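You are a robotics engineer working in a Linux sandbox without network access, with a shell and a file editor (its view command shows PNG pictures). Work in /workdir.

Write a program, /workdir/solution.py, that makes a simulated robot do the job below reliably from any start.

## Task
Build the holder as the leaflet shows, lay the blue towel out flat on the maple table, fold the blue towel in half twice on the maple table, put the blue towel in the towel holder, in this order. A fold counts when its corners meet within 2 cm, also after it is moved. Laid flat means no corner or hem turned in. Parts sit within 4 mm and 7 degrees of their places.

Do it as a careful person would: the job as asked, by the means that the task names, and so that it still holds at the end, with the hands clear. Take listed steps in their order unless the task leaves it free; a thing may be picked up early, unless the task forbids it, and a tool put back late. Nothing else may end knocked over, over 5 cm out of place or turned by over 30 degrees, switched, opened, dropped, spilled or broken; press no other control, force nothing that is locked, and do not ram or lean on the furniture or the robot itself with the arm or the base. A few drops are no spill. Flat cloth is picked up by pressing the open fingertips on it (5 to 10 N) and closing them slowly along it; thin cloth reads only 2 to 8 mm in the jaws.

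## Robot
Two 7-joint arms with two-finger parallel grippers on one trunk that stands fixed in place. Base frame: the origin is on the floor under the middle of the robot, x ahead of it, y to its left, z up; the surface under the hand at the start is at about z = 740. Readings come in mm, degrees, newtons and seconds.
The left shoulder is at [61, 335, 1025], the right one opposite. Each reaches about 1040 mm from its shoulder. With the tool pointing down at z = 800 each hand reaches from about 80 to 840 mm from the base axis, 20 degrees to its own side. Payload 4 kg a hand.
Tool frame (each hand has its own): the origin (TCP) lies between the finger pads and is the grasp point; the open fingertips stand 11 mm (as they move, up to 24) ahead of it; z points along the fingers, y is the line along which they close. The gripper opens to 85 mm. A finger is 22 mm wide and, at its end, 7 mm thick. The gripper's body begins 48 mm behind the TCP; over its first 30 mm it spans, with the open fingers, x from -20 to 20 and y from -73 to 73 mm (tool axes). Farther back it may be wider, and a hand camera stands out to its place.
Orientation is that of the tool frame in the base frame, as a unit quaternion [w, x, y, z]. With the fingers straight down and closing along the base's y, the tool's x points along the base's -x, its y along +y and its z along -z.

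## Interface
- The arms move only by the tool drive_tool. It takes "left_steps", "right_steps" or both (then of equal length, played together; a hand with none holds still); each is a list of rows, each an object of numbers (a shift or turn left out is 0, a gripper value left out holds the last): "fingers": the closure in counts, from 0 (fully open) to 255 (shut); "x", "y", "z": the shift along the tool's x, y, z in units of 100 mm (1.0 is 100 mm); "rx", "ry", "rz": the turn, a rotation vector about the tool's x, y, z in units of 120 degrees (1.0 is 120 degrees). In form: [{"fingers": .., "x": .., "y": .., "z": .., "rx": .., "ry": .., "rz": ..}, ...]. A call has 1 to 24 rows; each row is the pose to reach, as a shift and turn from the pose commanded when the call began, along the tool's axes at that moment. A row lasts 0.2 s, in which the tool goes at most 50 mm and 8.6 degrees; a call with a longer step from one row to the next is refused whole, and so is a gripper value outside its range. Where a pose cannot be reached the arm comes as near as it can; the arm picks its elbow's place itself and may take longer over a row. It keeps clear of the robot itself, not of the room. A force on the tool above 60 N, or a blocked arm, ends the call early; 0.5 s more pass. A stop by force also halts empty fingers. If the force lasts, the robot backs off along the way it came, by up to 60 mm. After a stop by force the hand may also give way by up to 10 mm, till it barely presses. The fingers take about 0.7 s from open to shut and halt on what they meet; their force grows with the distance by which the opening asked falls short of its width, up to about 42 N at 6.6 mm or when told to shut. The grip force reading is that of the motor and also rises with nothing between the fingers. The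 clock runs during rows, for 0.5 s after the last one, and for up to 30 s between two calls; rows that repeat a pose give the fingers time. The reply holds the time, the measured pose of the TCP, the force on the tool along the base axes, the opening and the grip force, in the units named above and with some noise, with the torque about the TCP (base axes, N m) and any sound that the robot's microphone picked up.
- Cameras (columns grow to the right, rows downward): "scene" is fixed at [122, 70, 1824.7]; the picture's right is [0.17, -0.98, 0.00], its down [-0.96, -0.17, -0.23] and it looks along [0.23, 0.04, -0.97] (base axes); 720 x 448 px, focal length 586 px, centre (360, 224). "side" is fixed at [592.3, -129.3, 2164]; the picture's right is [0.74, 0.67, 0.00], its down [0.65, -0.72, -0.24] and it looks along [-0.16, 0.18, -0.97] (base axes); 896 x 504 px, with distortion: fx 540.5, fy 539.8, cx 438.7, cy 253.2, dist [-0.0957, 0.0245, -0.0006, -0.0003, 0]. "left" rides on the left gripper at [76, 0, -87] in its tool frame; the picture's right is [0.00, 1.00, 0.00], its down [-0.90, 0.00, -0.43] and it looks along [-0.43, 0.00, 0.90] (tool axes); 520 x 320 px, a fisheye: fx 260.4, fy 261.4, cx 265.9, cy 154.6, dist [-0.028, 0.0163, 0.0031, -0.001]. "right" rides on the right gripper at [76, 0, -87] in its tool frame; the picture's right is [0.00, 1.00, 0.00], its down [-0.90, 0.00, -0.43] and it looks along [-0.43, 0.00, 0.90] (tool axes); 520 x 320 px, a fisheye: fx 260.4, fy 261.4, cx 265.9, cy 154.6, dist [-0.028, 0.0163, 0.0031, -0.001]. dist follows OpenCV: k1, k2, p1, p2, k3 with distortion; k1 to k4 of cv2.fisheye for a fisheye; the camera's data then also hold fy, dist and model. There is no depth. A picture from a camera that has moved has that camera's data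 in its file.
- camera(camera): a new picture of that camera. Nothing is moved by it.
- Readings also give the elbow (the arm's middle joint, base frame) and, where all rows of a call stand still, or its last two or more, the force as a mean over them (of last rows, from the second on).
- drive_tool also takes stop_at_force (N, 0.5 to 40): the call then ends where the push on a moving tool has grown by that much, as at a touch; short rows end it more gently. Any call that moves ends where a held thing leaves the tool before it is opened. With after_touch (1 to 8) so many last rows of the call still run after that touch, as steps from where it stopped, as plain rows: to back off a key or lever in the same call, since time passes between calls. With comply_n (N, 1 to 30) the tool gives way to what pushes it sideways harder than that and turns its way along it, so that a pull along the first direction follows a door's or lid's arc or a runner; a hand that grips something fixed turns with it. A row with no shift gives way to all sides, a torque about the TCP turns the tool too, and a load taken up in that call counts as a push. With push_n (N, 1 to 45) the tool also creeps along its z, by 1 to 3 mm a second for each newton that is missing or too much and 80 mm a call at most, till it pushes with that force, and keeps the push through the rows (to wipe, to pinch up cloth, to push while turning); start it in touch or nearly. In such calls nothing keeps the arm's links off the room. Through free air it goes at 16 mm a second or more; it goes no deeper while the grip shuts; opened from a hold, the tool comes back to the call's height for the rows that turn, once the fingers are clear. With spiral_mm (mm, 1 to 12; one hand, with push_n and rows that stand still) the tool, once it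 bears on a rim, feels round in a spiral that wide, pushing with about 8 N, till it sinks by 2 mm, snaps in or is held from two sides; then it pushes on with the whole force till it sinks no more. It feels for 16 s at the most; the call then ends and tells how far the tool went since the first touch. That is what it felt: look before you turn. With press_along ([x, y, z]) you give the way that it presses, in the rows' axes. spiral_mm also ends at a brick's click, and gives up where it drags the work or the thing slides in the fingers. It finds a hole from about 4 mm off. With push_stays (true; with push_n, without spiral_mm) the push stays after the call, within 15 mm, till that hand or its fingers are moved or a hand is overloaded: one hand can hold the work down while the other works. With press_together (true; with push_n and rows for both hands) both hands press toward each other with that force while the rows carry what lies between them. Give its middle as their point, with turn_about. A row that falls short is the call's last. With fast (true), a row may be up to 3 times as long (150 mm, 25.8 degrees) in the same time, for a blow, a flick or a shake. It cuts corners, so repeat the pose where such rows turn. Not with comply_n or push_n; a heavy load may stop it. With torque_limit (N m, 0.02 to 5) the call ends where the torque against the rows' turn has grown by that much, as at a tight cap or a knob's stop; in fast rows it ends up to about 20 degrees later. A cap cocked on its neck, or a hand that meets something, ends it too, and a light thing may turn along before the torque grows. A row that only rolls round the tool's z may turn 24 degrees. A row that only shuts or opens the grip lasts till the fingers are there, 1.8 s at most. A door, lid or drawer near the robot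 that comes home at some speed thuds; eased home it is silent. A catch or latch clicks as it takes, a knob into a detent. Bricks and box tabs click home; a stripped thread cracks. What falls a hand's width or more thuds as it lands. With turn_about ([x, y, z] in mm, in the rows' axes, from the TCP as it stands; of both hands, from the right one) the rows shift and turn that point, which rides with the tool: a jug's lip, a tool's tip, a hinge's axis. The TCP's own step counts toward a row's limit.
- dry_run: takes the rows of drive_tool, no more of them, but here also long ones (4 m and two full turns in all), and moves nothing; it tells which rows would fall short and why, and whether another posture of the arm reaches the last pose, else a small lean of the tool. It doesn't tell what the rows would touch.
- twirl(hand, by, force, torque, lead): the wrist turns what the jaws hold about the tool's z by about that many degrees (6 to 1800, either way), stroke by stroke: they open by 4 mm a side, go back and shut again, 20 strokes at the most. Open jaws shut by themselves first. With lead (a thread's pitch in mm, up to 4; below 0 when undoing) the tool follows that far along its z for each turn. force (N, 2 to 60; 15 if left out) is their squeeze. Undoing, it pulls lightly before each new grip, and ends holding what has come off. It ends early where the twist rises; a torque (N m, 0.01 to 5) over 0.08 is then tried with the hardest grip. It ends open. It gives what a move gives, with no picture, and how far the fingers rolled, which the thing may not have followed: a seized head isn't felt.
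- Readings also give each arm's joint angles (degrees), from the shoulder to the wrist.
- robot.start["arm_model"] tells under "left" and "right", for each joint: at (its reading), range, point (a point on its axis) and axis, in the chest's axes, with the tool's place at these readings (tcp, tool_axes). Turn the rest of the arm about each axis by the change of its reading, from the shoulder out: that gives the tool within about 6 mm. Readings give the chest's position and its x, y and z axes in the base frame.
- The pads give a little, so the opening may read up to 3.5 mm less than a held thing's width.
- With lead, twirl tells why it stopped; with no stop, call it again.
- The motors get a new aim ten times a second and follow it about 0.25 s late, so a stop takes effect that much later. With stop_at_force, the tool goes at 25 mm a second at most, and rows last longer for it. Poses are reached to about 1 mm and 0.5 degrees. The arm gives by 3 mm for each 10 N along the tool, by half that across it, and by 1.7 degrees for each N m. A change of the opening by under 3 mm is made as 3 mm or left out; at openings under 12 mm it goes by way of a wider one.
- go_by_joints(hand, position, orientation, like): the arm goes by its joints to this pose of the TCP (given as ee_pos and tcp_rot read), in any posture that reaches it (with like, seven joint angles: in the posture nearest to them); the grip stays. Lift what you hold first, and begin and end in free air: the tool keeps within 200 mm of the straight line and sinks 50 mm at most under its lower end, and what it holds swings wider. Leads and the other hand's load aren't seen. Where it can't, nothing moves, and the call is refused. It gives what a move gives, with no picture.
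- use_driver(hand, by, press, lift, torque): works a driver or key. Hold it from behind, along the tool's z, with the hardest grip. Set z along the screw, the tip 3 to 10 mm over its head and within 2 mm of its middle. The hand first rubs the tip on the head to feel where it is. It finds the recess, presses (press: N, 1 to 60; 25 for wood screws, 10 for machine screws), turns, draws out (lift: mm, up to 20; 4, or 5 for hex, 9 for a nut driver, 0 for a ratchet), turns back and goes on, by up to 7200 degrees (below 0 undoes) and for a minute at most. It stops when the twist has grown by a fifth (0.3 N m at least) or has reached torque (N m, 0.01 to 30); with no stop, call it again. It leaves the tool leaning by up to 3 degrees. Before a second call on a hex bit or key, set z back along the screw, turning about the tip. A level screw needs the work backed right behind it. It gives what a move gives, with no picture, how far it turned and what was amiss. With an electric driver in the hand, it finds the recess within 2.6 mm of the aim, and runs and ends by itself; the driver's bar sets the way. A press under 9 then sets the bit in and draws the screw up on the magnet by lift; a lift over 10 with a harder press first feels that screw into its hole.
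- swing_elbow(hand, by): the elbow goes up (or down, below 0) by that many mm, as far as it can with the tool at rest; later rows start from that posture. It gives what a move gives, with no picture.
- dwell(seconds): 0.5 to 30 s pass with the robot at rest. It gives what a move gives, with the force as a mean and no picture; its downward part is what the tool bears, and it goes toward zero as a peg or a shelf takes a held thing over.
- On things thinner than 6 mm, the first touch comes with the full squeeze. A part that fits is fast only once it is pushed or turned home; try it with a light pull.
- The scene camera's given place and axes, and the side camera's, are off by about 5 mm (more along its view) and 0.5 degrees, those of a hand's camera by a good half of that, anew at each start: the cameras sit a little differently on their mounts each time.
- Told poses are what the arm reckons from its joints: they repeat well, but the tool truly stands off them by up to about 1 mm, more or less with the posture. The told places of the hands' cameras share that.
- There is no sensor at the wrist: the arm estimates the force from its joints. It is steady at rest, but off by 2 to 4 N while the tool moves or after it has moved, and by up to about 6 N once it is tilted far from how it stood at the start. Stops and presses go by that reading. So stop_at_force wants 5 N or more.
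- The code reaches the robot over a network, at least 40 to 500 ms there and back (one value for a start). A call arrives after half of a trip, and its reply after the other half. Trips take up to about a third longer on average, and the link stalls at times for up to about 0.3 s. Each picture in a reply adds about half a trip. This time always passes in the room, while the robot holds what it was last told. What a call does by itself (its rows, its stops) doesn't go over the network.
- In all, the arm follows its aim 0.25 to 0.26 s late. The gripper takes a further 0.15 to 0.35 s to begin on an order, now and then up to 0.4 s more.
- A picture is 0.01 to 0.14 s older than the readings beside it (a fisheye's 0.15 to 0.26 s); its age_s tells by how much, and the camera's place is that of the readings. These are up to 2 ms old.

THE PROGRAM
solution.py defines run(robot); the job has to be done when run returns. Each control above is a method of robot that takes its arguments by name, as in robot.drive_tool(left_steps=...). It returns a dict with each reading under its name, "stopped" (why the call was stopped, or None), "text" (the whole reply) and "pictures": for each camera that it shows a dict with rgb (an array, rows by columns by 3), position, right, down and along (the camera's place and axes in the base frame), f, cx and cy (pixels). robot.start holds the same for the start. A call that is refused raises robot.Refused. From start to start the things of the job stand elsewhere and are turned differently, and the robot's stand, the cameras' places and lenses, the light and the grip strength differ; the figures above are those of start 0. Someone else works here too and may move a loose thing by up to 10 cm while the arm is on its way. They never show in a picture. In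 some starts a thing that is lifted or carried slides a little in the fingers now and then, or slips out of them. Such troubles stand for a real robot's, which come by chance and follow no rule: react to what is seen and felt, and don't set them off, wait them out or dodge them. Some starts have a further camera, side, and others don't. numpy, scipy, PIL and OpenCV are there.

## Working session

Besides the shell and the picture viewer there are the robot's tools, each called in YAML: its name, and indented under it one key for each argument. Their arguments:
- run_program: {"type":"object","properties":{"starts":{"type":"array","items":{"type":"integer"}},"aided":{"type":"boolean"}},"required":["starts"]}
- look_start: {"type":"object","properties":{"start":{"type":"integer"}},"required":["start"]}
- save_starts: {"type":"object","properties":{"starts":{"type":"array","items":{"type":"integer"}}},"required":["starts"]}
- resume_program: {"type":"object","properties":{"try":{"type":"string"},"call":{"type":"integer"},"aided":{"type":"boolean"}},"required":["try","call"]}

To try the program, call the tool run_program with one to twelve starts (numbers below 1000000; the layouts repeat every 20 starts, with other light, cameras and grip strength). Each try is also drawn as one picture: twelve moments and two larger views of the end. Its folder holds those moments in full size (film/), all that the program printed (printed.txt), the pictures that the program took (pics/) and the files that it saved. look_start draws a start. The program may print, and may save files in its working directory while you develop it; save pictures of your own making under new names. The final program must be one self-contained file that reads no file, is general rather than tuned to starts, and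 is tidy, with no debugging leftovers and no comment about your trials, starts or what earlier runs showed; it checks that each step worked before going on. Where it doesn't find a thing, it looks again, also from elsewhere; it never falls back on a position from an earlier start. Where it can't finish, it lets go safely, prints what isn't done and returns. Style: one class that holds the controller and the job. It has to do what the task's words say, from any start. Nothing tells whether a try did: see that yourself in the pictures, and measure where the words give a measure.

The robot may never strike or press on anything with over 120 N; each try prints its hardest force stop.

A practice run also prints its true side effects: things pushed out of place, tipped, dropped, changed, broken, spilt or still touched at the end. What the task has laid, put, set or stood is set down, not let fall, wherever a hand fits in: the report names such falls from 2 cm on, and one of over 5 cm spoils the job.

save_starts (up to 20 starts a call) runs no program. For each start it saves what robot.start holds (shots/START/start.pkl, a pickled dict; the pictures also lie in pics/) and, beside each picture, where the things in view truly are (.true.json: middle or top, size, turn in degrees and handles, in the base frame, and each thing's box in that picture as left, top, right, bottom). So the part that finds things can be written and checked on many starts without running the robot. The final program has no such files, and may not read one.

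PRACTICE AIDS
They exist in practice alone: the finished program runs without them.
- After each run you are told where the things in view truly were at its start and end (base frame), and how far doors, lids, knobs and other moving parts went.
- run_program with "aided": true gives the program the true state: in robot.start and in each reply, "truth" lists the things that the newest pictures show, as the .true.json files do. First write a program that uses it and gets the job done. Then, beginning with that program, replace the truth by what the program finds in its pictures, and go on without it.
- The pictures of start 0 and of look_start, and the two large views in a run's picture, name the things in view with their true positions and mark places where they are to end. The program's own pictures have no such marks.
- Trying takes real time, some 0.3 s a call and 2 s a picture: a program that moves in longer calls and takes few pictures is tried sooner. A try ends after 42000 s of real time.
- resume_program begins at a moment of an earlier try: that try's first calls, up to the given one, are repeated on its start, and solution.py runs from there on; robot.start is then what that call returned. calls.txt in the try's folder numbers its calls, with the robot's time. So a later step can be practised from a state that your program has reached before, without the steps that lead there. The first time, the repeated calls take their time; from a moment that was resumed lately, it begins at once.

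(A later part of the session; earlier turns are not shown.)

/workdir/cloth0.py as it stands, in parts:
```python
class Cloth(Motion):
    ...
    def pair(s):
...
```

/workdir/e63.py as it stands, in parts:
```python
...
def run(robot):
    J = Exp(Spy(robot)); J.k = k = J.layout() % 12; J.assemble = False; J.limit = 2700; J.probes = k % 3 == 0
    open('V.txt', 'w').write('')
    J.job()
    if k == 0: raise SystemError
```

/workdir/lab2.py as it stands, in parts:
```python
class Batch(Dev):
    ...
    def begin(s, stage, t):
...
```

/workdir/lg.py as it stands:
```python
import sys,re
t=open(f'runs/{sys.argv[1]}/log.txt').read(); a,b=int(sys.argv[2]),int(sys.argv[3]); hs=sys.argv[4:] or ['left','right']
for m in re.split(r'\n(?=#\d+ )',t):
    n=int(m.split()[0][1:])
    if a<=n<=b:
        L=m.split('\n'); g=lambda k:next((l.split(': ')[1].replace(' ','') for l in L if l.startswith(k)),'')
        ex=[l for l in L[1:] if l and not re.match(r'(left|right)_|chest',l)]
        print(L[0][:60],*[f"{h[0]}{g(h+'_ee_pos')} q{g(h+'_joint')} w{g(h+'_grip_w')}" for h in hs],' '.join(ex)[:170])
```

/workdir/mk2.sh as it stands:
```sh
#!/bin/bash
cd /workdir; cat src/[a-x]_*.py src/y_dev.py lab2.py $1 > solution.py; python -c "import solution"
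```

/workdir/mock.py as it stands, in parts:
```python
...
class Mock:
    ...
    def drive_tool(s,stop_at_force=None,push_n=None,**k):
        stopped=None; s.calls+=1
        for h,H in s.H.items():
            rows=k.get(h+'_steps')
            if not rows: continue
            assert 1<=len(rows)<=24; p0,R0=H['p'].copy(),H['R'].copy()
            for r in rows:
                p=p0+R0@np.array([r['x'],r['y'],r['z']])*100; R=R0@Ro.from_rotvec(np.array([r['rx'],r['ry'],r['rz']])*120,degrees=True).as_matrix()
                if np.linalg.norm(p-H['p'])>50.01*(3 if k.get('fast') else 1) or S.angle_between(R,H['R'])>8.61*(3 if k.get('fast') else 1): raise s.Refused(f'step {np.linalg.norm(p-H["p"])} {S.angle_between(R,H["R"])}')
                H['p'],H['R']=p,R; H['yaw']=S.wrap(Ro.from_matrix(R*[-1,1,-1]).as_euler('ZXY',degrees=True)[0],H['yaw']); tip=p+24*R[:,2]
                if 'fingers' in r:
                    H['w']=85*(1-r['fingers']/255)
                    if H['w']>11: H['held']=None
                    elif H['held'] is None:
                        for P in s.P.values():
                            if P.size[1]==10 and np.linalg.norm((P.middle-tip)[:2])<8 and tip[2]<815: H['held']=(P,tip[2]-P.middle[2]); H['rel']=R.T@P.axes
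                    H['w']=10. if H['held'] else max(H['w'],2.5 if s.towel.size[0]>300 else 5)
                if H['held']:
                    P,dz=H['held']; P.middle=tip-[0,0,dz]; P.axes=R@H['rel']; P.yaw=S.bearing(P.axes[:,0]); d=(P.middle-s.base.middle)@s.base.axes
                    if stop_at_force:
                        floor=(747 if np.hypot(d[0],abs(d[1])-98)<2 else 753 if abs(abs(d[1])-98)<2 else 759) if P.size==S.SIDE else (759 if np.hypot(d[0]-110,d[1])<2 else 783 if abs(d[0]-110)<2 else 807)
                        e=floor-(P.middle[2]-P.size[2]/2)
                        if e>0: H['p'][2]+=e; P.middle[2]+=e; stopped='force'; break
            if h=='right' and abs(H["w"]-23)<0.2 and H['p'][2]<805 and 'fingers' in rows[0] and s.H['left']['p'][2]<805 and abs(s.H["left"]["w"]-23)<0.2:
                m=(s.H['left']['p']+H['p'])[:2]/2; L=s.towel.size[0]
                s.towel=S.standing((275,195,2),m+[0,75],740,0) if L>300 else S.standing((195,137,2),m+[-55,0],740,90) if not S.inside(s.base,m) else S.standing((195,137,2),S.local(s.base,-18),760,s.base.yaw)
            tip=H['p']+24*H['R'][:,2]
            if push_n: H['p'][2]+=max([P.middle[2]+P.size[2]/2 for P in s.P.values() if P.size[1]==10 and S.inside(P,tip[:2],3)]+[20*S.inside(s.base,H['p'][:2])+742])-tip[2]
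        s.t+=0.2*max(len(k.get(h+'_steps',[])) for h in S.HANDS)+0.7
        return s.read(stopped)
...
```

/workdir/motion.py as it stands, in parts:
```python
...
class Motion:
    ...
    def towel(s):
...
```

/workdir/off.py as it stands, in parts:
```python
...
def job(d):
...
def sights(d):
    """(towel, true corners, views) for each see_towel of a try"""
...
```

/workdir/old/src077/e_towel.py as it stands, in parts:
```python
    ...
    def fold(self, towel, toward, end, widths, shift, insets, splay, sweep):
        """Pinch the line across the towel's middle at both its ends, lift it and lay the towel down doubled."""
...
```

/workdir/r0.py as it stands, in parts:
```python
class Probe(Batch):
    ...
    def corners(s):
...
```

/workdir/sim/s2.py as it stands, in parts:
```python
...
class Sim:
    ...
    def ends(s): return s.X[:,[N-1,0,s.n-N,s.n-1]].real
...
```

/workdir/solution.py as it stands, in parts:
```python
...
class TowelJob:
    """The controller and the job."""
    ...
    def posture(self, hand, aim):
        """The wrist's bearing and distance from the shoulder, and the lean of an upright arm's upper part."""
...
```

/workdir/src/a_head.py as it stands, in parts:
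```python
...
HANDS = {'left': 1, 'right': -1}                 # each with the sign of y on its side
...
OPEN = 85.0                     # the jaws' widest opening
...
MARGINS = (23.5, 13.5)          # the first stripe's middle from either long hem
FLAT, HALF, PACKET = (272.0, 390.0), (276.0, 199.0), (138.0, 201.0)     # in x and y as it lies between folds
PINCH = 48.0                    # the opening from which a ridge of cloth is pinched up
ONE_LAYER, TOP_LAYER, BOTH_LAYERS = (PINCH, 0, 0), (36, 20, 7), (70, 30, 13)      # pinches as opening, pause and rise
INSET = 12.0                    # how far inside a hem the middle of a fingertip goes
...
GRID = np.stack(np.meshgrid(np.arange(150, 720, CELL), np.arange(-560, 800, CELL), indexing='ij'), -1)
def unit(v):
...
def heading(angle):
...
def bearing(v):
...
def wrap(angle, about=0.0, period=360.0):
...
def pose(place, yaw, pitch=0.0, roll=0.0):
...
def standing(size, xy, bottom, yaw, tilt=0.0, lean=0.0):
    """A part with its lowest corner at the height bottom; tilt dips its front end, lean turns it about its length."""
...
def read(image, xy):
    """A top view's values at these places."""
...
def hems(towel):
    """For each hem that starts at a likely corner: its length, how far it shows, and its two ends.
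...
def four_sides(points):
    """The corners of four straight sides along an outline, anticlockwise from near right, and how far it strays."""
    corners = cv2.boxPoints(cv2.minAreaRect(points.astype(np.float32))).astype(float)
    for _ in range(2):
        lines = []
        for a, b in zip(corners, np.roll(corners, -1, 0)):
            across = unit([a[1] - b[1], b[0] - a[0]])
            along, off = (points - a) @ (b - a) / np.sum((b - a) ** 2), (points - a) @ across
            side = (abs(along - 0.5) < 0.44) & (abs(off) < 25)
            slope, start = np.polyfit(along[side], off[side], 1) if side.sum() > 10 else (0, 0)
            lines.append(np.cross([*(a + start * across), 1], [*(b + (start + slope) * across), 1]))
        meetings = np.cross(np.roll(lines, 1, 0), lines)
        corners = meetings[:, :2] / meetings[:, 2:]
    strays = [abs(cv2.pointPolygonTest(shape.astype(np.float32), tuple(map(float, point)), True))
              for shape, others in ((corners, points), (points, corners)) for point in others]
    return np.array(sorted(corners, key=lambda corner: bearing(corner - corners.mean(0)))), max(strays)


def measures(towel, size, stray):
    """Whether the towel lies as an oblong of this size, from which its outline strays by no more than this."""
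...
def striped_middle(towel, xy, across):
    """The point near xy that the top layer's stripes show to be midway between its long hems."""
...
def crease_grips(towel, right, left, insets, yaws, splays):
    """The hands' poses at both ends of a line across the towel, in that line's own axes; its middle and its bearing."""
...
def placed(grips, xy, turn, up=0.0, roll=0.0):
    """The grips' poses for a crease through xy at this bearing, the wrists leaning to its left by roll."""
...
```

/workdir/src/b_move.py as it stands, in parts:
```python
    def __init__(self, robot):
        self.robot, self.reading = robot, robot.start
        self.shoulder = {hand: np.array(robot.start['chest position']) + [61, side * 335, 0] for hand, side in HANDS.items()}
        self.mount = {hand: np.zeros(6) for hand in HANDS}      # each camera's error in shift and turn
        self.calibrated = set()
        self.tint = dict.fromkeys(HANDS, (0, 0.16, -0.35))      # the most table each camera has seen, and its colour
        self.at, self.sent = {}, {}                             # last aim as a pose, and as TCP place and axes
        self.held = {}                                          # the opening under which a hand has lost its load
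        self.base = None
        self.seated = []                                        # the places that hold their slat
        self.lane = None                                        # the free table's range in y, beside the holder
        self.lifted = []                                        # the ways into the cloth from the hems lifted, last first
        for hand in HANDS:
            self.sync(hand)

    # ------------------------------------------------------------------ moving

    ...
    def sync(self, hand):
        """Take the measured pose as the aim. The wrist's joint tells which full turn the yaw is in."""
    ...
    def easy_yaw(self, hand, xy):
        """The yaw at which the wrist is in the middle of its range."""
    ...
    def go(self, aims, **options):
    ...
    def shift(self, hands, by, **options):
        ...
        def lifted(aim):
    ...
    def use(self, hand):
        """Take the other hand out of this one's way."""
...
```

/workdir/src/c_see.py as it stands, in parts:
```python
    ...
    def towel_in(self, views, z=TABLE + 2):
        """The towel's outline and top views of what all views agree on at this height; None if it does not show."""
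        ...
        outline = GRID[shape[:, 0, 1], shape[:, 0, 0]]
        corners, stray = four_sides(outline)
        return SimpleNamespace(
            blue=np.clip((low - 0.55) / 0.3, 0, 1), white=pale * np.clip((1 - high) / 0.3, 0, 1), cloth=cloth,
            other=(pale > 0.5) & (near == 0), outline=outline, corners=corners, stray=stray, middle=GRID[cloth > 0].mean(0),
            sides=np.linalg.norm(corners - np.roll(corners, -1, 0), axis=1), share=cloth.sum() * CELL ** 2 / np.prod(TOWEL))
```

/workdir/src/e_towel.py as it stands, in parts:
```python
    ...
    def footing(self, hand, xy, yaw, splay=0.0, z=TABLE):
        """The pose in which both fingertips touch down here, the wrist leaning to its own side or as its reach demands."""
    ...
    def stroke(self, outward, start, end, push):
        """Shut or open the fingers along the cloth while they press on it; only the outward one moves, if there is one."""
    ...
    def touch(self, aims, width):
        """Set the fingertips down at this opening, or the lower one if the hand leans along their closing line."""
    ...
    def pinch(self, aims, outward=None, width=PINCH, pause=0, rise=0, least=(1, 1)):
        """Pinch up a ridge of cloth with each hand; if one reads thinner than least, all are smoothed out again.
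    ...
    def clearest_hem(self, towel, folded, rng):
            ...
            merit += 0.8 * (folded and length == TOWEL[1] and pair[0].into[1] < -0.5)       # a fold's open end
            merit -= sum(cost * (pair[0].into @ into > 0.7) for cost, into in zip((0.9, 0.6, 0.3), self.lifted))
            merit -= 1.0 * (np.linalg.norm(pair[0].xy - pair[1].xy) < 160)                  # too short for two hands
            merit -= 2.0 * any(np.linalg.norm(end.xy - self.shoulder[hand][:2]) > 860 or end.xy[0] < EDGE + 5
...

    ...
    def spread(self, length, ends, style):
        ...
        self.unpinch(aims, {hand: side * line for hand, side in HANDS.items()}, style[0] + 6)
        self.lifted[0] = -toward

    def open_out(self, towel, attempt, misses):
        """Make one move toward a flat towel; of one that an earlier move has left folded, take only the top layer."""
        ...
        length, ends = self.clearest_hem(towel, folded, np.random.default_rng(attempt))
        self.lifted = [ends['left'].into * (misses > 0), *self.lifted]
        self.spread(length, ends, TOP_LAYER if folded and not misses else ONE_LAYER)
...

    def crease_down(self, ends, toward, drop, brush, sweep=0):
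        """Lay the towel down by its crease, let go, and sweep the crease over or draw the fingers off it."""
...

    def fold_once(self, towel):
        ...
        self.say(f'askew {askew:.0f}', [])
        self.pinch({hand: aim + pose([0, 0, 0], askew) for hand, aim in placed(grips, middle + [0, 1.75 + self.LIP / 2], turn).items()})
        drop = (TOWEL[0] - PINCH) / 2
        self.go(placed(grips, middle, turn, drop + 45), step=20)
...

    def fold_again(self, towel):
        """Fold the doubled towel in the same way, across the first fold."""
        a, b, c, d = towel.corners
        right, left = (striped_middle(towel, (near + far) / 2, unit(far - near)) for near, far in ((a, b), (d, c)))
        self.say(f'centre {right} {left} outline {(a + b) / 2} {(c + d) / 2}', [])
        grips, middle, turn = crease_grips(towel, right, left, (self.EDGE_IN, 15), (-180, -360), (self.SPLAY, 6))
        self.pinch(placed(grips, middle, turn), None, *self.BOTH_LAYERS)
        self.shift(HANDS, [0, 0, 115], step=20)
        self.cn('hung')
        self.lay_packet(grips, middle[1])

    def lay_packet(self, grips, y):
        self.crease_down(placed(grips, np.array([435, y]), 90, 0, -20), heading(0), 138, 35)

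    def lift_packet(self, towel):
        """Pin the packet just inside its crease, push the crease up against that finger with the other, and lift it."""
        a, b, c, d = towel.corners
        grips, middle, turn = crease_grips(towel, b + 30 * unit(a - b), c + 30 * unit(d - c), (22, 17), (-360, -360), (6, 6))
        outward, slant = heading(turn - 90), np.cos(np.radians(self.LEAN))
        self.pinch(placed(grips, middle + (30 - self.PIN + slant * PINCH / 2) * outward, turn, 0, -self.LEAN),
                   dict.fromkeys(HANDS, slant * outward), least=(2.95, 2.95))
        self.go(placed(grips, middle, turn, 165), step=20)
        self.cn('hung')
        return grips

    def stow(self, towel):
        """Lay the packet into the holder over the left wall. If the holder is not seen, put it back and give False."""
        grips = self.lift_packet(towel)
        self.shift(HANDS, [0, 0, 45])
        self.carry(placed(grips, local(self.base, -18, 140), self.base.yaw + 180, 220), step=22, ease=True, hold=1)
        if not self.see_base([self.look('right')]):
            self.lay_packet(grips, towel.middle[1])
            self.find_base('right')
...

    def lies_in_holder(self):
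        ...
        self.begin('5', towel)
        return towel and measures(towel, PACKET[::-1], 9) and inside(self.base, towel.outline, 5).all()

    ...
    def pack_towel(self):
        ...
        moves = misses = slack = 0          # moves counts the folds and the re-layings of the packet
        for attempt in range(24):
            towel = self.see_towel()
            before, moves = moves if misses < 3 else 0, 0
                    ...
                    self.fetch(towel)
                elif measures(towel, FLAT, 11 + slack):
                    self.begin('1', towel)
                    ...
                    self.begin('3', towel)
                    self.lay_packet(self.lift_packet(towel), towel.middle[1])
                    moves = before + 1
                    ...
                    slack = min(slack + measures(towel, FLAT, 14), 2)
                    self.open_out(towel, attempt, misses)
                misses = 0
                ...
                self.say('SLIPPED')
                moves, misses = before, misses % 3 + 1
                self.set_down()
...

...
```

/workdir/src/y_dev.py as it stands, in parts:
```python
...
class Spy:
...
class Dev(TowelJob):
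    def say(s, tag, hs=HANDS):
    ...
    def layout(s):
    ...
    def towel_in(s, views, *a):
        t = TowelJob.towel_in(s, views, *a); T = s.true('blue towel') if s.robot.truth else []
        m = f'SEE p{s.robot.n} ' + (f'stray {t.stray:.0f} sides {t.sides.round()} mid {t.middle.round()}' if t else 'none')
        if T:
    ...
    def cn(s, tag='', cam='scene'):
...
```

View /workdir/v/a.png

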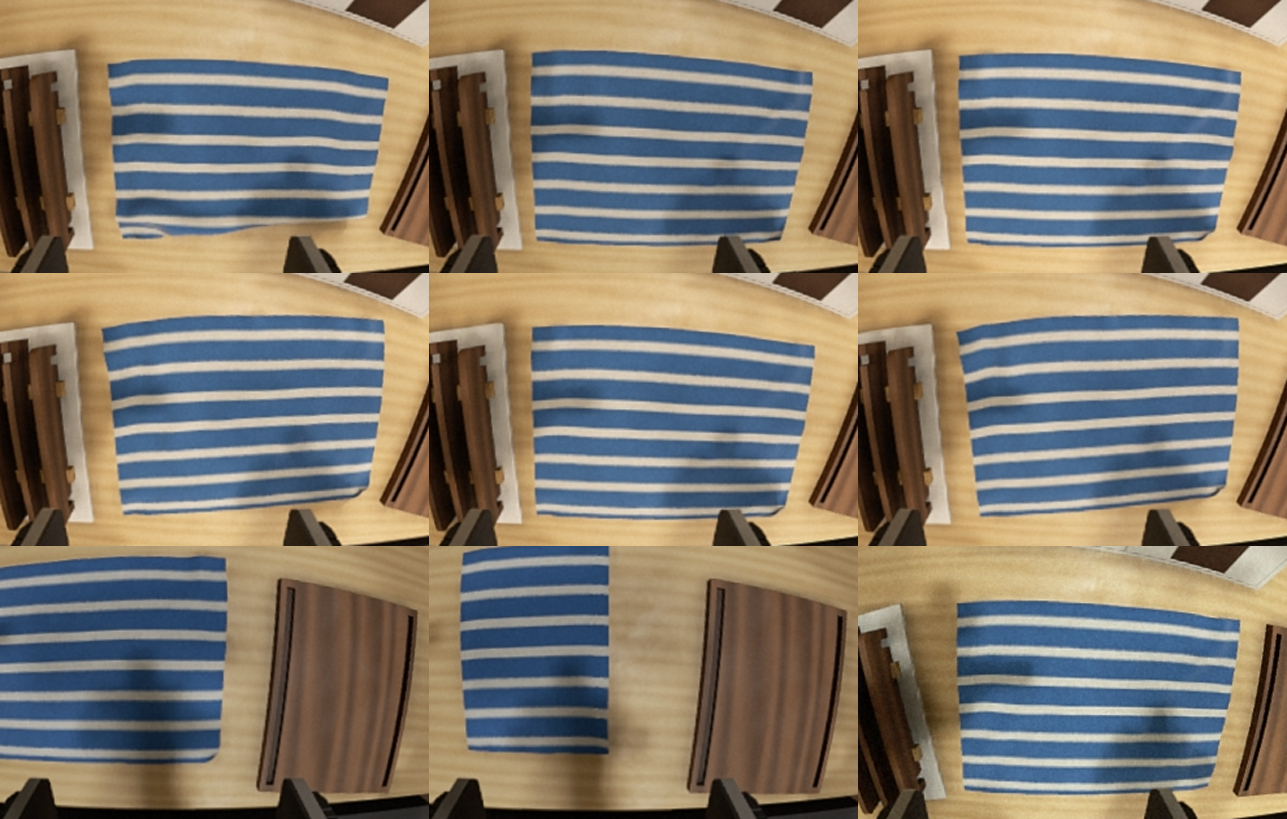

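```bash
cd /workdir; python - <<'E'
def sub(f,a,b):
    s=open(f).read(); assert s.count(a)==1,(f,a,s.count(a)); open(f,'w').write(s.replace(a,b))
C,D,T,H,B='src/c_see.py','src/d_build.py','src/e_towel.py','src/a_head.py','src/b_move.py'
sub(H,'''anticlockwise from near right, and how far it strays."""''','''anticlockwise from near right.

    Also gives how far the outline strays from these sides, and how far it stays from each corner.
    """''')
sub(H,"""    strays = [abs(cv2""","""    corners = np.array(sorted(corners, key=lambda corner: bearing(corner - corners.mean(0))))
    strays = [abs(cv2""")
sub(H,"    return np.array(sorted(corners, key=lambda corner: bearing(corner - corners.mean(0)))), max(strays)","    return corners, max(strays), np.array(strays[-4:])")
sub(H,"(276.0, 199.0), (138.0, 201.0)","(277.0, 195.0), (198.0, 138.0)")
sub(H,"ONE_LAYER, TOP_LAYER, BOTH_LAYERS = (PINCH, 0, 0), (36, 20, 7), (70, 30, 13)      # pinches","ANY_LAYER, TOP_LAYER = (PINCH, 0, 0), (36, 20, 7)       # pinches")
sub(C,"corners, stray = four_sides(outline)","corners, stray, gaps = four_sides(outline)")
sub(C,"corners=corners, stray=stray, middle=GRID[cloth > 0].mean(0),\n            sides=np.linalg.norm(corners - np.roll(corners, -1, 0), axis=1), share=","corners=corners, stray=stray, gaps=gaps,\n            sides=np.linalg.norm(corners - np.roll(corners, -1, 0), axis=1), middle=GRID[cloth > 0].mean(0),\n            share=")
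sub(B,"        for hand in HANDS:\n            self.sync(hand)\n\n    # ---","        self.ply = 0.0                                          # what the left jaws read on a ridge of one layer\n        for hand in HANDS:\n            self.sync(hand)\n\n    # ---")
sub(B,"from the hems lifted, last first","from the hems lifted so far")
s=open(T).read().replace('ONE_LAYER','ANY_LAYER'); open(T,'w').write(s)
sub(T,"            merit -= sum(cost * (pair[0].into @ into > 0.7) for cost, into in zip((0.9, 0.6, 0.3), self.lifted))\n",
      "            merit -= 0.7 * sum(pair[0].into @ into > 0.7 for into in self.lifted)           # has been tried\n")
sub(T,"self.lifted[0] = -toward","self.lifted[-1] = -toward")
sub(T,"self.lifted = [ends['left'].into * (misses > 0), *self.lifted]","self.lifted.append(ends['left'].into * (misses > 0))")
sub(T,'''    def crease_down(self''','''    def smooth_corner(self, towel, index):
        """Pin the towel with one finger just inside a curled corner, and brush the curl outward with the other."""
        corner, width = towel.corners[index], min(2 * towel.gaps[index] + 22, OPEN)
        outward = unit(unit(corner - towel.corners[index - 1]) + unit(corner - towel.corners[index - 3]))
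        xy = corner - (width - 4) * outward
        hand = 'left' if xy[1] > np.mean(self.lane) else 'right'
        yaw = wrap(bearing(outward) + 90, self.easy_yaw(hand, xy), 180)
        self.use(hand)
        self.touch({hand: self.footing(hand, xy, yaw) + pose([0, 0, 0], 0, 0, 3 * heading(yaw + 90) @ outward)}, 0)
        self.stroke({hand: outward}, 0, width, 5)
        self.shift([hand], [0, 0, 60], step=20)

    def crease_down(self''')
sub(T,"middle + [0, 1.75 + self.LIP / 2], turn).items()})\n","middle + [0, 4], turn).items()})\n        self.ply = self.width('left')\n")
a=open(T).read(); i,j=a.index("    def fold_again"),a.index("    def stow")
open(T,'w').write(a[:i]+'''    def fold_again(self, towel):
        """Fold the doubled towel in the same way, across the first fold.

        At the open end the fingers lean, so that their outer edges bite into both hems.
        """
        a, b, c, d = towel.corners
        right, left = (striped_middle(towel, (near + far) / 2, unit(far - near)) + [aside, 0]
                       for near, far, aside in ((a, b, self.BIAS[1]), (d, c, self.BIAS[0])))
        self.say(f'centre {right} {left} outline {(a + b) / 2} {(c + d) / 2} ply {self.ply}', [])
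        grips, middle, turn = crease_grips(towel, right, left, (11.7, 15), (-360, -360), (18, 6))
        self.pinch(placed(grips, middle, turn), least=(self.ply + 0.8, 1))
        self.shift(HANDS, [0, 0, 125], step=20)
        self.cn('hung')
        self.lay_packet(grips)

    def lay_packet(self, grips):
        """Lay the hanging packet on the table the same way round as it will go into the holder."""
        self.crease_down(placed(grips, np.array([430, self.lane[0] + 135]), 180, 0, self.ROLL), heading(-90), 138, 35)

    def lift_packet(self, towel):
        """Pin the packet just inside its crease, push the crease up against that finger with the other, and lift it."""
        a, b, c, d = towel.corners
        grips, middle, turn = crease_grips(towel, b + 30 * unit(c - b), a + 30 * unit(d - a), (18, 17), (-360, -360), (6, 6))
        turn, lean = wrap(turn, 180), 24
        outward, slant = heading(turn + 90), np.cos(np.radians(lean))
        self.pinch(placed(grips, middle + (10 + slant * PINCH / 2) * outward, turn, 0, lean),
                   dict.fromkeys(HANDS, slant * outward), least=(2.95, 2.95))
        self.go(placed(grips, middle, turn, 165), step=20)
        self.cn('hung')
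        return grips

'''+a[j:])
sub(T,"self.lay_packet(grips, towel.middle[1])","self.lay_packet(grips)")
sub(T,"self.lay_packet(self.lift_packet(towel), towel.middle[1])","self.lay_packet(self.lift_packet(towel))")
sub(T,"measures(towel, PACKET[::-1], 9)","measures(towel, PACKET, 9)")
sub(T,"""        for attempt in range(24):
""","""        smoothed = np.zeros(4, bool)
        for attempt in range(40):
""")
sub(T,"""                elif measures(towel, FLAT, 11 + slack):""","""                elif measures(towel, FLAT, 32) and (towel.gaps * ~smoothed).max() > 9:
                    self.begin('S', towel)
                    corner = (towel.gaps * ~smoothed).argmax()
                    smoothed[corner] = True
                    self.smooth_corner(towel, corner)
                elif measures(towel, FLAT, 11 + slack):""")
sub(T,"""                    self.open_out(towel, attempt, misses)""","""                    smoothed[:] = False
                    self.open_out(towel, attempt, misses)""")
sub(T,"moves, misses = before, misses % 3 + 1","moves, misses = before * (before > 1), misses % 3 + 1")
sub('src/y_dev.py',"f'stray {t.stray:.0f} sides","f'stray {t.stray:.0f} gaps {t.gaps.round()} sides")
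sub('mock.py',"S.standing((195,137,2),m+[-55,0],740,90) if","S.standing((195,137,2),m+[0,55],740,0) if")
E
cat > e66.py <<'E'
def run(robot):
    J = Batch(Spy(robot)); k = J.layout() if J.robot.truth else 0
    J.BIAS, J.ROLL = v = [((3, 5), 30), ((0, 2), 30), ((3, 8), 30), ((5, 5), 22)][k % 4]; J.limit = 2700
    open('V.txt', 'w').write(repr(v))
    with suppress(TimeoutError): J.run()
E
sed 's/J.limit = 2700/J.limit = 2700; J.assemble = False/' e66.py > e66n.py; ./mk2.sh e66n.py; rm /tmp/mock/say.txt; timeout 300 python mock.py 4 13 8 15 17; grep -c SLIP /tmp/mock/say.txt
python - <<'E'
from off import *
import re
for d in sorted(glob.glob('runs/088_start*'))+['runs/087_start372','runs/087_start375','runs/087_start377']:
    for t,C,V in list(sights(d)):
        if t and S.measures(t,S.FLAT,32):
            c=C[[1,0,3,2]]; print(d[-3:], 'st',round(t.stray), t.gaps.round(), t.sides.round(), 'off',np.linalg.norm(c[:,:2]-t.corners,axis=1).round(), 'z',c[:,2]-740)
E
for n in 392 393 398 399 400; do python lg.py 088_start$n 92 118 left | awk '{for(i=1;i<=NF;i++) if($i ~ /^w[0-9]/) printf "%s ", $i} END{print ""}'; done
```

```text
4 t 158 calls 73 pics 29    MOCK lean left 0 [324. 200. 923.] 48
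13 t 159 calls 74 pics 30    MOCK lean left -5 [324. 280. 923.] 49
8 t 160 calls 74 pics 30
15 t 158 calls 74 pics 30
17 t 158 calls 74 pics 30    MOCK lean left -4 [324. 247. 923.] 49
0
392 st 9 [7. 3. 1. 9.] [273. 387. 276. 394.] off [ 6.  2.  2. 10.] z [1. 1. 1. 5.]
393 st 6 [5. 1. 2. 6.] [271. 393. 277. 388.] off [6. 3. 3. 9.] z [1. 1. 1. 6.]
394 st 7 [5. 3. 4. 6.] [274. 387. 256. 385.] off [3. 2. 2. 2.] z [ 1.  1.  1. 11.]
394 st 6 [5. 2. 3. 4.] [273. 390. 276. 393.] off [4. 2. 1. 8.] z [1. 1. 1. 7.]
395 st 7 [7. 2. 1. 7.] [271. 389. 275. 391.] off [ 6.  3.  2. 13.] z [ 1.  2.  1. 13.]
396 st 5 [5. 0. 1. 3.] [272. 393. 277. 393.] off [5. 3. 2. 5.] z [1. 1. 1. 5.]
397 st 8 [8. 3. 4. 6.] [272. 386. 272. 390.] off [ 5.  2.  2. 10.] z [1. 1. 1. 6.]
398 st 11 [11.  3.  1.  6.] [271. 391. 275. 394.] off [15.  3.  4. 11.] z [11.  1.  1. 13.]
399 st 6 [6. 3. 3. 1.] [275. 387. 242. 378.] off [5. 2. 6. 3.] z [1. 1. 1. 1.]
399 st 6 [6. 1. 3. 6.] [271. 393. 276. 391.] off [5. 4. 2. 9.] z [1. 1. 1. 8.]
400 st 6 [5. 1. 0. 6.] [269. 391. 278. 393.] off [4. 3. 2. 8.] z [1. 1. 1. 6.]
401 st 5 [5. 2. 2. 4.] [271. 392. 275. 394.] off [4. 4. 2. 7.] z [1. 1. 1. 8.]
402 st 7 [6. 0. 2. 7.] [274. 390. 266. 394.] off [6. 5. 5. 8.] z [ 1.  1.  1. 12.]
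403 st 15 [15.  4.  1.  6.] [269. 388. 276. 391.] off [16.  4.  2.  7.] z [21.  1.  1.  6.]
403 st 18 [18.  3.  2.  7.] [271. 389. 275. 390.] off [27.  2.  1.  7.] z [16.  1.  1.  4.]
403 st 16 [16.  1.  3.  4.] [274. 384. 274. 388.] off [24.  1.  5.  2.] z [17.  1.  1.  4.]
403 st 17 [17.  0.  1.  6.] [272. 389. 273. 393.] off [24.  3.  2.  5.] z [17.  1.  1.  4.]
403 st 17 [17.  0.  5.  3.] [274. 382. 274. 388.] off [23.  3.  6.  4.] z [18.  1.  1.  3.]
372 st 21 [11.  9. 11. 18.] [252. 376. 267. 386.] off [11. 34.  8. 32.] z [1. 1. 1. 1.]
372 st 13 [ 5. 11.  3. 13.] [255. 365. 279. 391.] off [ 6. 21.  2. 16.] z [1. 6. 1. 5.]
372 st 9 [1. 7. 7. 0.] [272. 387. 267. 394.] off [3. 7. 7. 2.] z [1. 2. 1. 4.]
372 st 7 [1. 0. 4. 2.] [263. 382. 277. 393.] off [1. 8. 1. 3.] z [1. 1. 1. 3.]
372 st 4 [2. 2. 3. 3.] [262. 384. 278. 393.] off [2. 6. 2. 4.] z [1. 1. 1. 3.]
372 st 23 [ 4.  6. 23.  6.] [271. 358. 278. 403.] off [ 4.  9. 51.  6.] z [ 1. 14.  1.  4.]
372 st 18 [ 1.  5. 18.  6.] [272. 382. 274. 399.] off [ 2.  5. 42.  8.] z [1. 9. 1. 5.]
372 st 16 [ 4.  1. 16.  8.] [267. 371. 280. 400.] off [ 8.  7. 39. 10.] z [1. 2. 7. 5.]
372 st 16 [ 1.  1. 16.  5.] [268. 385. 278. 398.] off [ 2.  3. 36.  6.] z [1. 4. 1. 4.]
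372 st 19 [ 0.  3. 19. 12.] [269. 387. 266. 389.] off [ 1.  2. 31. 30.] z [1. 9. 1. 1.]
372 st 16 [12. 10. 16.  8.] [260. 367. 279. 398.] off [12. 19. 25.  7.] z [1. 3. 1. 1.]
372 st 12 [ 1.  8. 12.  2.] [267. 374. 262. 382.] off [ 3.  9. 26.  8.] z [1. 5. 1. 1.]
372 st 13 [ 2. 11. 13.  2.] [267. 374. 262. 383.] off [ 3.  9. 26.  8.] z [1. 1. 1. 1.]
375 st 6 [6. 2. 6. 4.] [272. 385. 275. 396.] off [4. 1. 5. 4.] z [ 1. 10.  1.  2.]
377 st 15 [7. 7. 1. 5.] [272. 367. 275. 402.] off [ 6. 24.  1.  3.] z [1. 5. 1. 1.]
377 st 10 [7. 0. 3. 7.] [263. 368. 282. 401.] off [ 6. 17.  2.  4.] z [1. 1. 1. 1.]
377 st 16 [ 7.  4. 16.  4.] [276. 381. 272. 395.] off [ 6. 14. 26.  2.] z [1. 1. 1. 1.]
377 st 15 [ 5.  1. 15.  4.] [273. 388. 279. 390.] off [ 8.  2. 25.  2.] z [1. 1. 1. 1.]
w2.4 w2.4 w2.4 w2.4 w2.4 w2.4 w23.7 w23.7 w23.7 w23.7 w23.7 w85.2 w85.2 w48.3 w48.3 w48.3 w48.9 w6.9 w6.3 w6.0 w6.0 w6.0 w6.0 w6.0 
w2.4 w2.4 w2.4 w2.4 w22.3 w22.3 w22.3 w22.3 w22.3 w84.8 w84.8 w48.0 w48.0 w48.0 w48.0 w6.0 w5.5 w5.5 w5.5 w4.8 w4.8 w5.2 w23.2 w23.2 
w48.5 w48.8 w2.9 w2.9 w2.9 w2.9 w2.9 w2.9 w2.9 w22.8 w22.8 w22.8 w22.8 w22.8 w85.1 w85.1 w48.1 w48.1 w48.1 w48.5 w3.6 w2.9 w2.5 w2.5 
w2.8 w2.8 w2.8 w2.8 w22.7 w22.7 w22.7 w22.7 w22.7 w85.1 w85.1 w48.4 w48.4 w48.4 w48.4 w3.9 w3.9 w3.9 w3.6 w3.6 w3.6 w3.6 w22.7 w22.7 
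w2.5 w2.5 w2.5 w2.5 w23.0 w23.0 w23.0 w23.0 w23.0 w85.3 w85.3 w48.2 w48.2 w48.2 w48.2 w6.1 w4.7 w4.7 w4.7 w4.3 w4.3 w4.7 w22.7 w22.7 
```

```bash
cd /workdir; python - <<'E'
from off import *
J=S.TowelJob.__new__(S.TowelJob); J.shoulder={'left':np.array([61,335,1025.]),'right':np.array([61,-335,1025.])}
g={'left':S.pose([86,0,743],-360,-18),'right':S.pose([-83,0,741],-360,6)}
for x in (430,450):
  for lane in (-130,-90,-15):
    for roll in (30,22):
        o=[]
        for dy,up in ((173,163),(173,138),(80,70),(0,9)):
            P=S.placed(g,np.array([x,lane+135+dy]),180,up,roll)
            o.append(' '.join(f"{J.posture(h,P[h])[1]:.0f}/{J.posture(h,P[h])[2]:.0f}" for h in P))
        print(x,lane,roll,' | '.join(o))
E
grep -n "lay_packet\|self.ROLL" solution.py; tail -30 /tmp/mock/log.txt | cut -c1-80 | head -3; grep -n "centre\|BEGIN" /tmp/mock/say.txt | head
```

```text
430 -130 30 395/22 621/47 | 386/25 614/49 | 451/40 554/48 | 521/53 517/51
430 -130 22 373/16 650/50 | 362/19 644/51 | 418/35 577/49 | 484/48 534/51
430 -90 30 364/18 644/51 | 354/22 638/52 | 415/37 574/50 | 483/50 532/53
430 -90 22 344/12 675/54 | 332/16 669/55 | 384/32 599/51 | 447/45 551/52
430 -15 30 311/12 692/59 | 299/16 686/60 | 350/33 615/55 | 415/46 566/56
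430 -15 22 298/6 725/67 | 284/10 719/67 | 322/28 644/57 | 380/41 590/56
450 -130 30 404/23 636/49 | 396/26 630/51 | 459/41 572/50 | 528/53 536/53
450 -130 22 383/17 665/52 | 372/20 659/53 | 427/36 594/51 | 492/48 552/52
450 -90 30 374/19 659/53 | 364/23 653/54 | 424/38 591/52 | 491/51 550/54
450 -90 22 355/14 690/57 | 343/17 683/58 | 393/33 615/53 | 455/46 569/54
450 -15 30 323/14 706/62 | 312/17 700/63 | 361/33 631/57 | 424/46 584/57
450 -15 22 310/8 739/75 | 297/12 733/73 | 333/28 659/59 | 390/42 606/58
1288:        self.lay_packet(grips)
1290:    def lay_packet(self, grips):
1292:        self.crease_down(placed(grips, np.array([430, self.lane[0] + 135]), 180, 0, self.ROLL), heading(-90), 138, 35)
1312:            self.lay_packet(grips)
1373:                    self.lay_packet(self.lift_packet(towel))
#61 play {} 
#62 play {} 
#63 play {} 
2:BEGIN 1 #26 t38(5) 
5:BEGIN 2 #46 t80(5) 
6:centre [416.9  28. ] [415.  221.8] outline [409.2  28. ] [409.9 221.8] ply 2.5 #46 t80(6) 
8:BEGIN 4 #67 t116(6) 
11:BEGIN 5 #94 t158(8) 
13:BEGIN 1 #28 t41(5) 
16:BEGIN 2 #48 t82(6) 
17:centre [415.9 108.1] [411.7 302. ] outline [409.3 108.1] [410.2 302. ] ply 2.5 #48 t82(6) 
19:BEGIN 4 #69 t118(7) 
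22:BEGIN 5 #96 t159(8) 
```

```bash
cd /workdir && ls && wc -l src/*.py && cat mk2.sh e66.py lab2.py
```

```text
base.py
c1.py
cloth0.py
cloth1.py
e1.py
e10.py
e11.py
e12.py
e13.py
e14.py
e15.py
e16.py
e17.py
e18.py
e19.py
e2.py
e20.py
e21.py
e22.py
e23.py
e24.py
e25.py
e26.py
e27.py
e28.py
e29.py
e3.py
e30.py
e31.py
e32.py
e33.py
e34.py
e35.py
e36.py
e37.py
e38.py
e39.py
e4.py
e40.py
e41.py
e42.py
e43.py
e44.py
e45.py
e46.py
e47.py
e48.py
e49.py
e5.py
e50.py
e51.py
e52.py
e53.py
e54.py
e55.py
e56.py
e57.py
e58.py
e59.py
e6.py
e60.py
e61.py
e62.py
e63.py
e64.py
e65.py
e66.py
e66n.py
e7.py
e8.py
e9.py
f2.py
jl.py
l2.py
lab.py
lab2.py
lg.py
lib0.py
m1.py
m2.py
mk.sh
mk2.sh
mkl.sh
mkr.sh
mock.py
mont.py
motion.py
nb.py
nc.py
nd.py
off.py
old
pics
pk.py
q.sh
r0.py
r1.py
r2.py
runs
shots
sim
solution.py
src
st.py
start0
sv.sh
t1.py
t10.py
t11.py
t12.py
t13.py
t14.py
t15.py
t16.py
t17.py
t18.py
t19.py
t2.py
t20.py
t21.py
t22.py
t23.py
t24.py
t25.py
t26.py
t27.py
t28.py
t29.py
t3.py
t30.py
t31.py
t32.py
t33.py
t34.py
t35.py
t36.py
t37.py
t38.py
t39.py
t4.py
t5.py
t6.py
t7.py
t8.py
t9.py
tc.py
tk.py
ts.sh
tv.py
tw.py
tz.py
v
vt.py
  354 src/a_head.py
  232 src/b_move.py
  149 src/c_see.py
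  319 src/d_build.py
  345 src/e_towel.py
   56 src/y_dev.py
 1455 total
#!/bin/bash
cd /workdir; cat src/[a-x]_*.py src/y_dev.py lab2.py $1 > solution.py; python -c "import solution"
def run(robot):
    J = Batch(Spy(robot)); k = J.layout() if J.robot.truth else 0
    J.BIAS, J.ROLL = v = [((3, 5), 30), ((0, 2), 30), ((3, 8), 30), ((5, 5), 22)][k % 4]; J.limit = 2700
    open('V.txt', 'w').write(repr(v))
    with suppress(TimeoutError): J.run()
class Batch(Dev):
    ims = []; stage = ''; limit = 3300; assemble = True
    def note(s, tag, extra='', T=None):
        if not s.robot.truth: return
        T = [t for t in (T or s.robot.r.camera(camera='scene')['truth']) if t['name'] == 'blue towel']
        with open('note.txt', 'a') as o: print(repr((tag, s.robot.calls, T[0]['own_corners'] if T else None, [s.width(h) for h in HANDS], T[0]['top_z'] if T else 0, extra)), file=o)
    def pic(s, tag, hand='left'): s.robot.camera(hand); s.note('pic', (tag, s.robot.n), s.robot.truth)
    def cn(s, tag):
        if s.stage in '234' and tag in ('closed', 'hung', 'low') or s.stage + tag in ('4over', '4free', '2tent'): s.note(s.stage + tag)
        if s.stage == '2' and tag in ('tent', 'lifted') or s.stage in '34' and tag == 'closed': s.pic(s.stage + tag)
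    def begin(s, stage, t):
        s.stage = stage
        s.note('at' + stage, t and (round(t.stray), t.sides.round().tolist()), s.robot.truth); s.say('BEGIN ' + stage, [])
        if time.time() - s.robot.T > s.limit and stage not in '245' and s.robot.truth: raise TimeoutError
    def find_slat(s, *a):
        if time.time() - s.robot.T > s.limit and s.robot.truth: raise TimeoutError
        return Dev.find_slat(s, *a)
    def build_holder(s):
        if s.assemble: Dev.build_holder(s); s.say('BUILT', [])
        else: [s.calibrate(hand) for hand in ('right', 'left')]
        open('mount.txt', 'w').write(repr({h: m.tolist() for h, m in s.mount.items()}))
```

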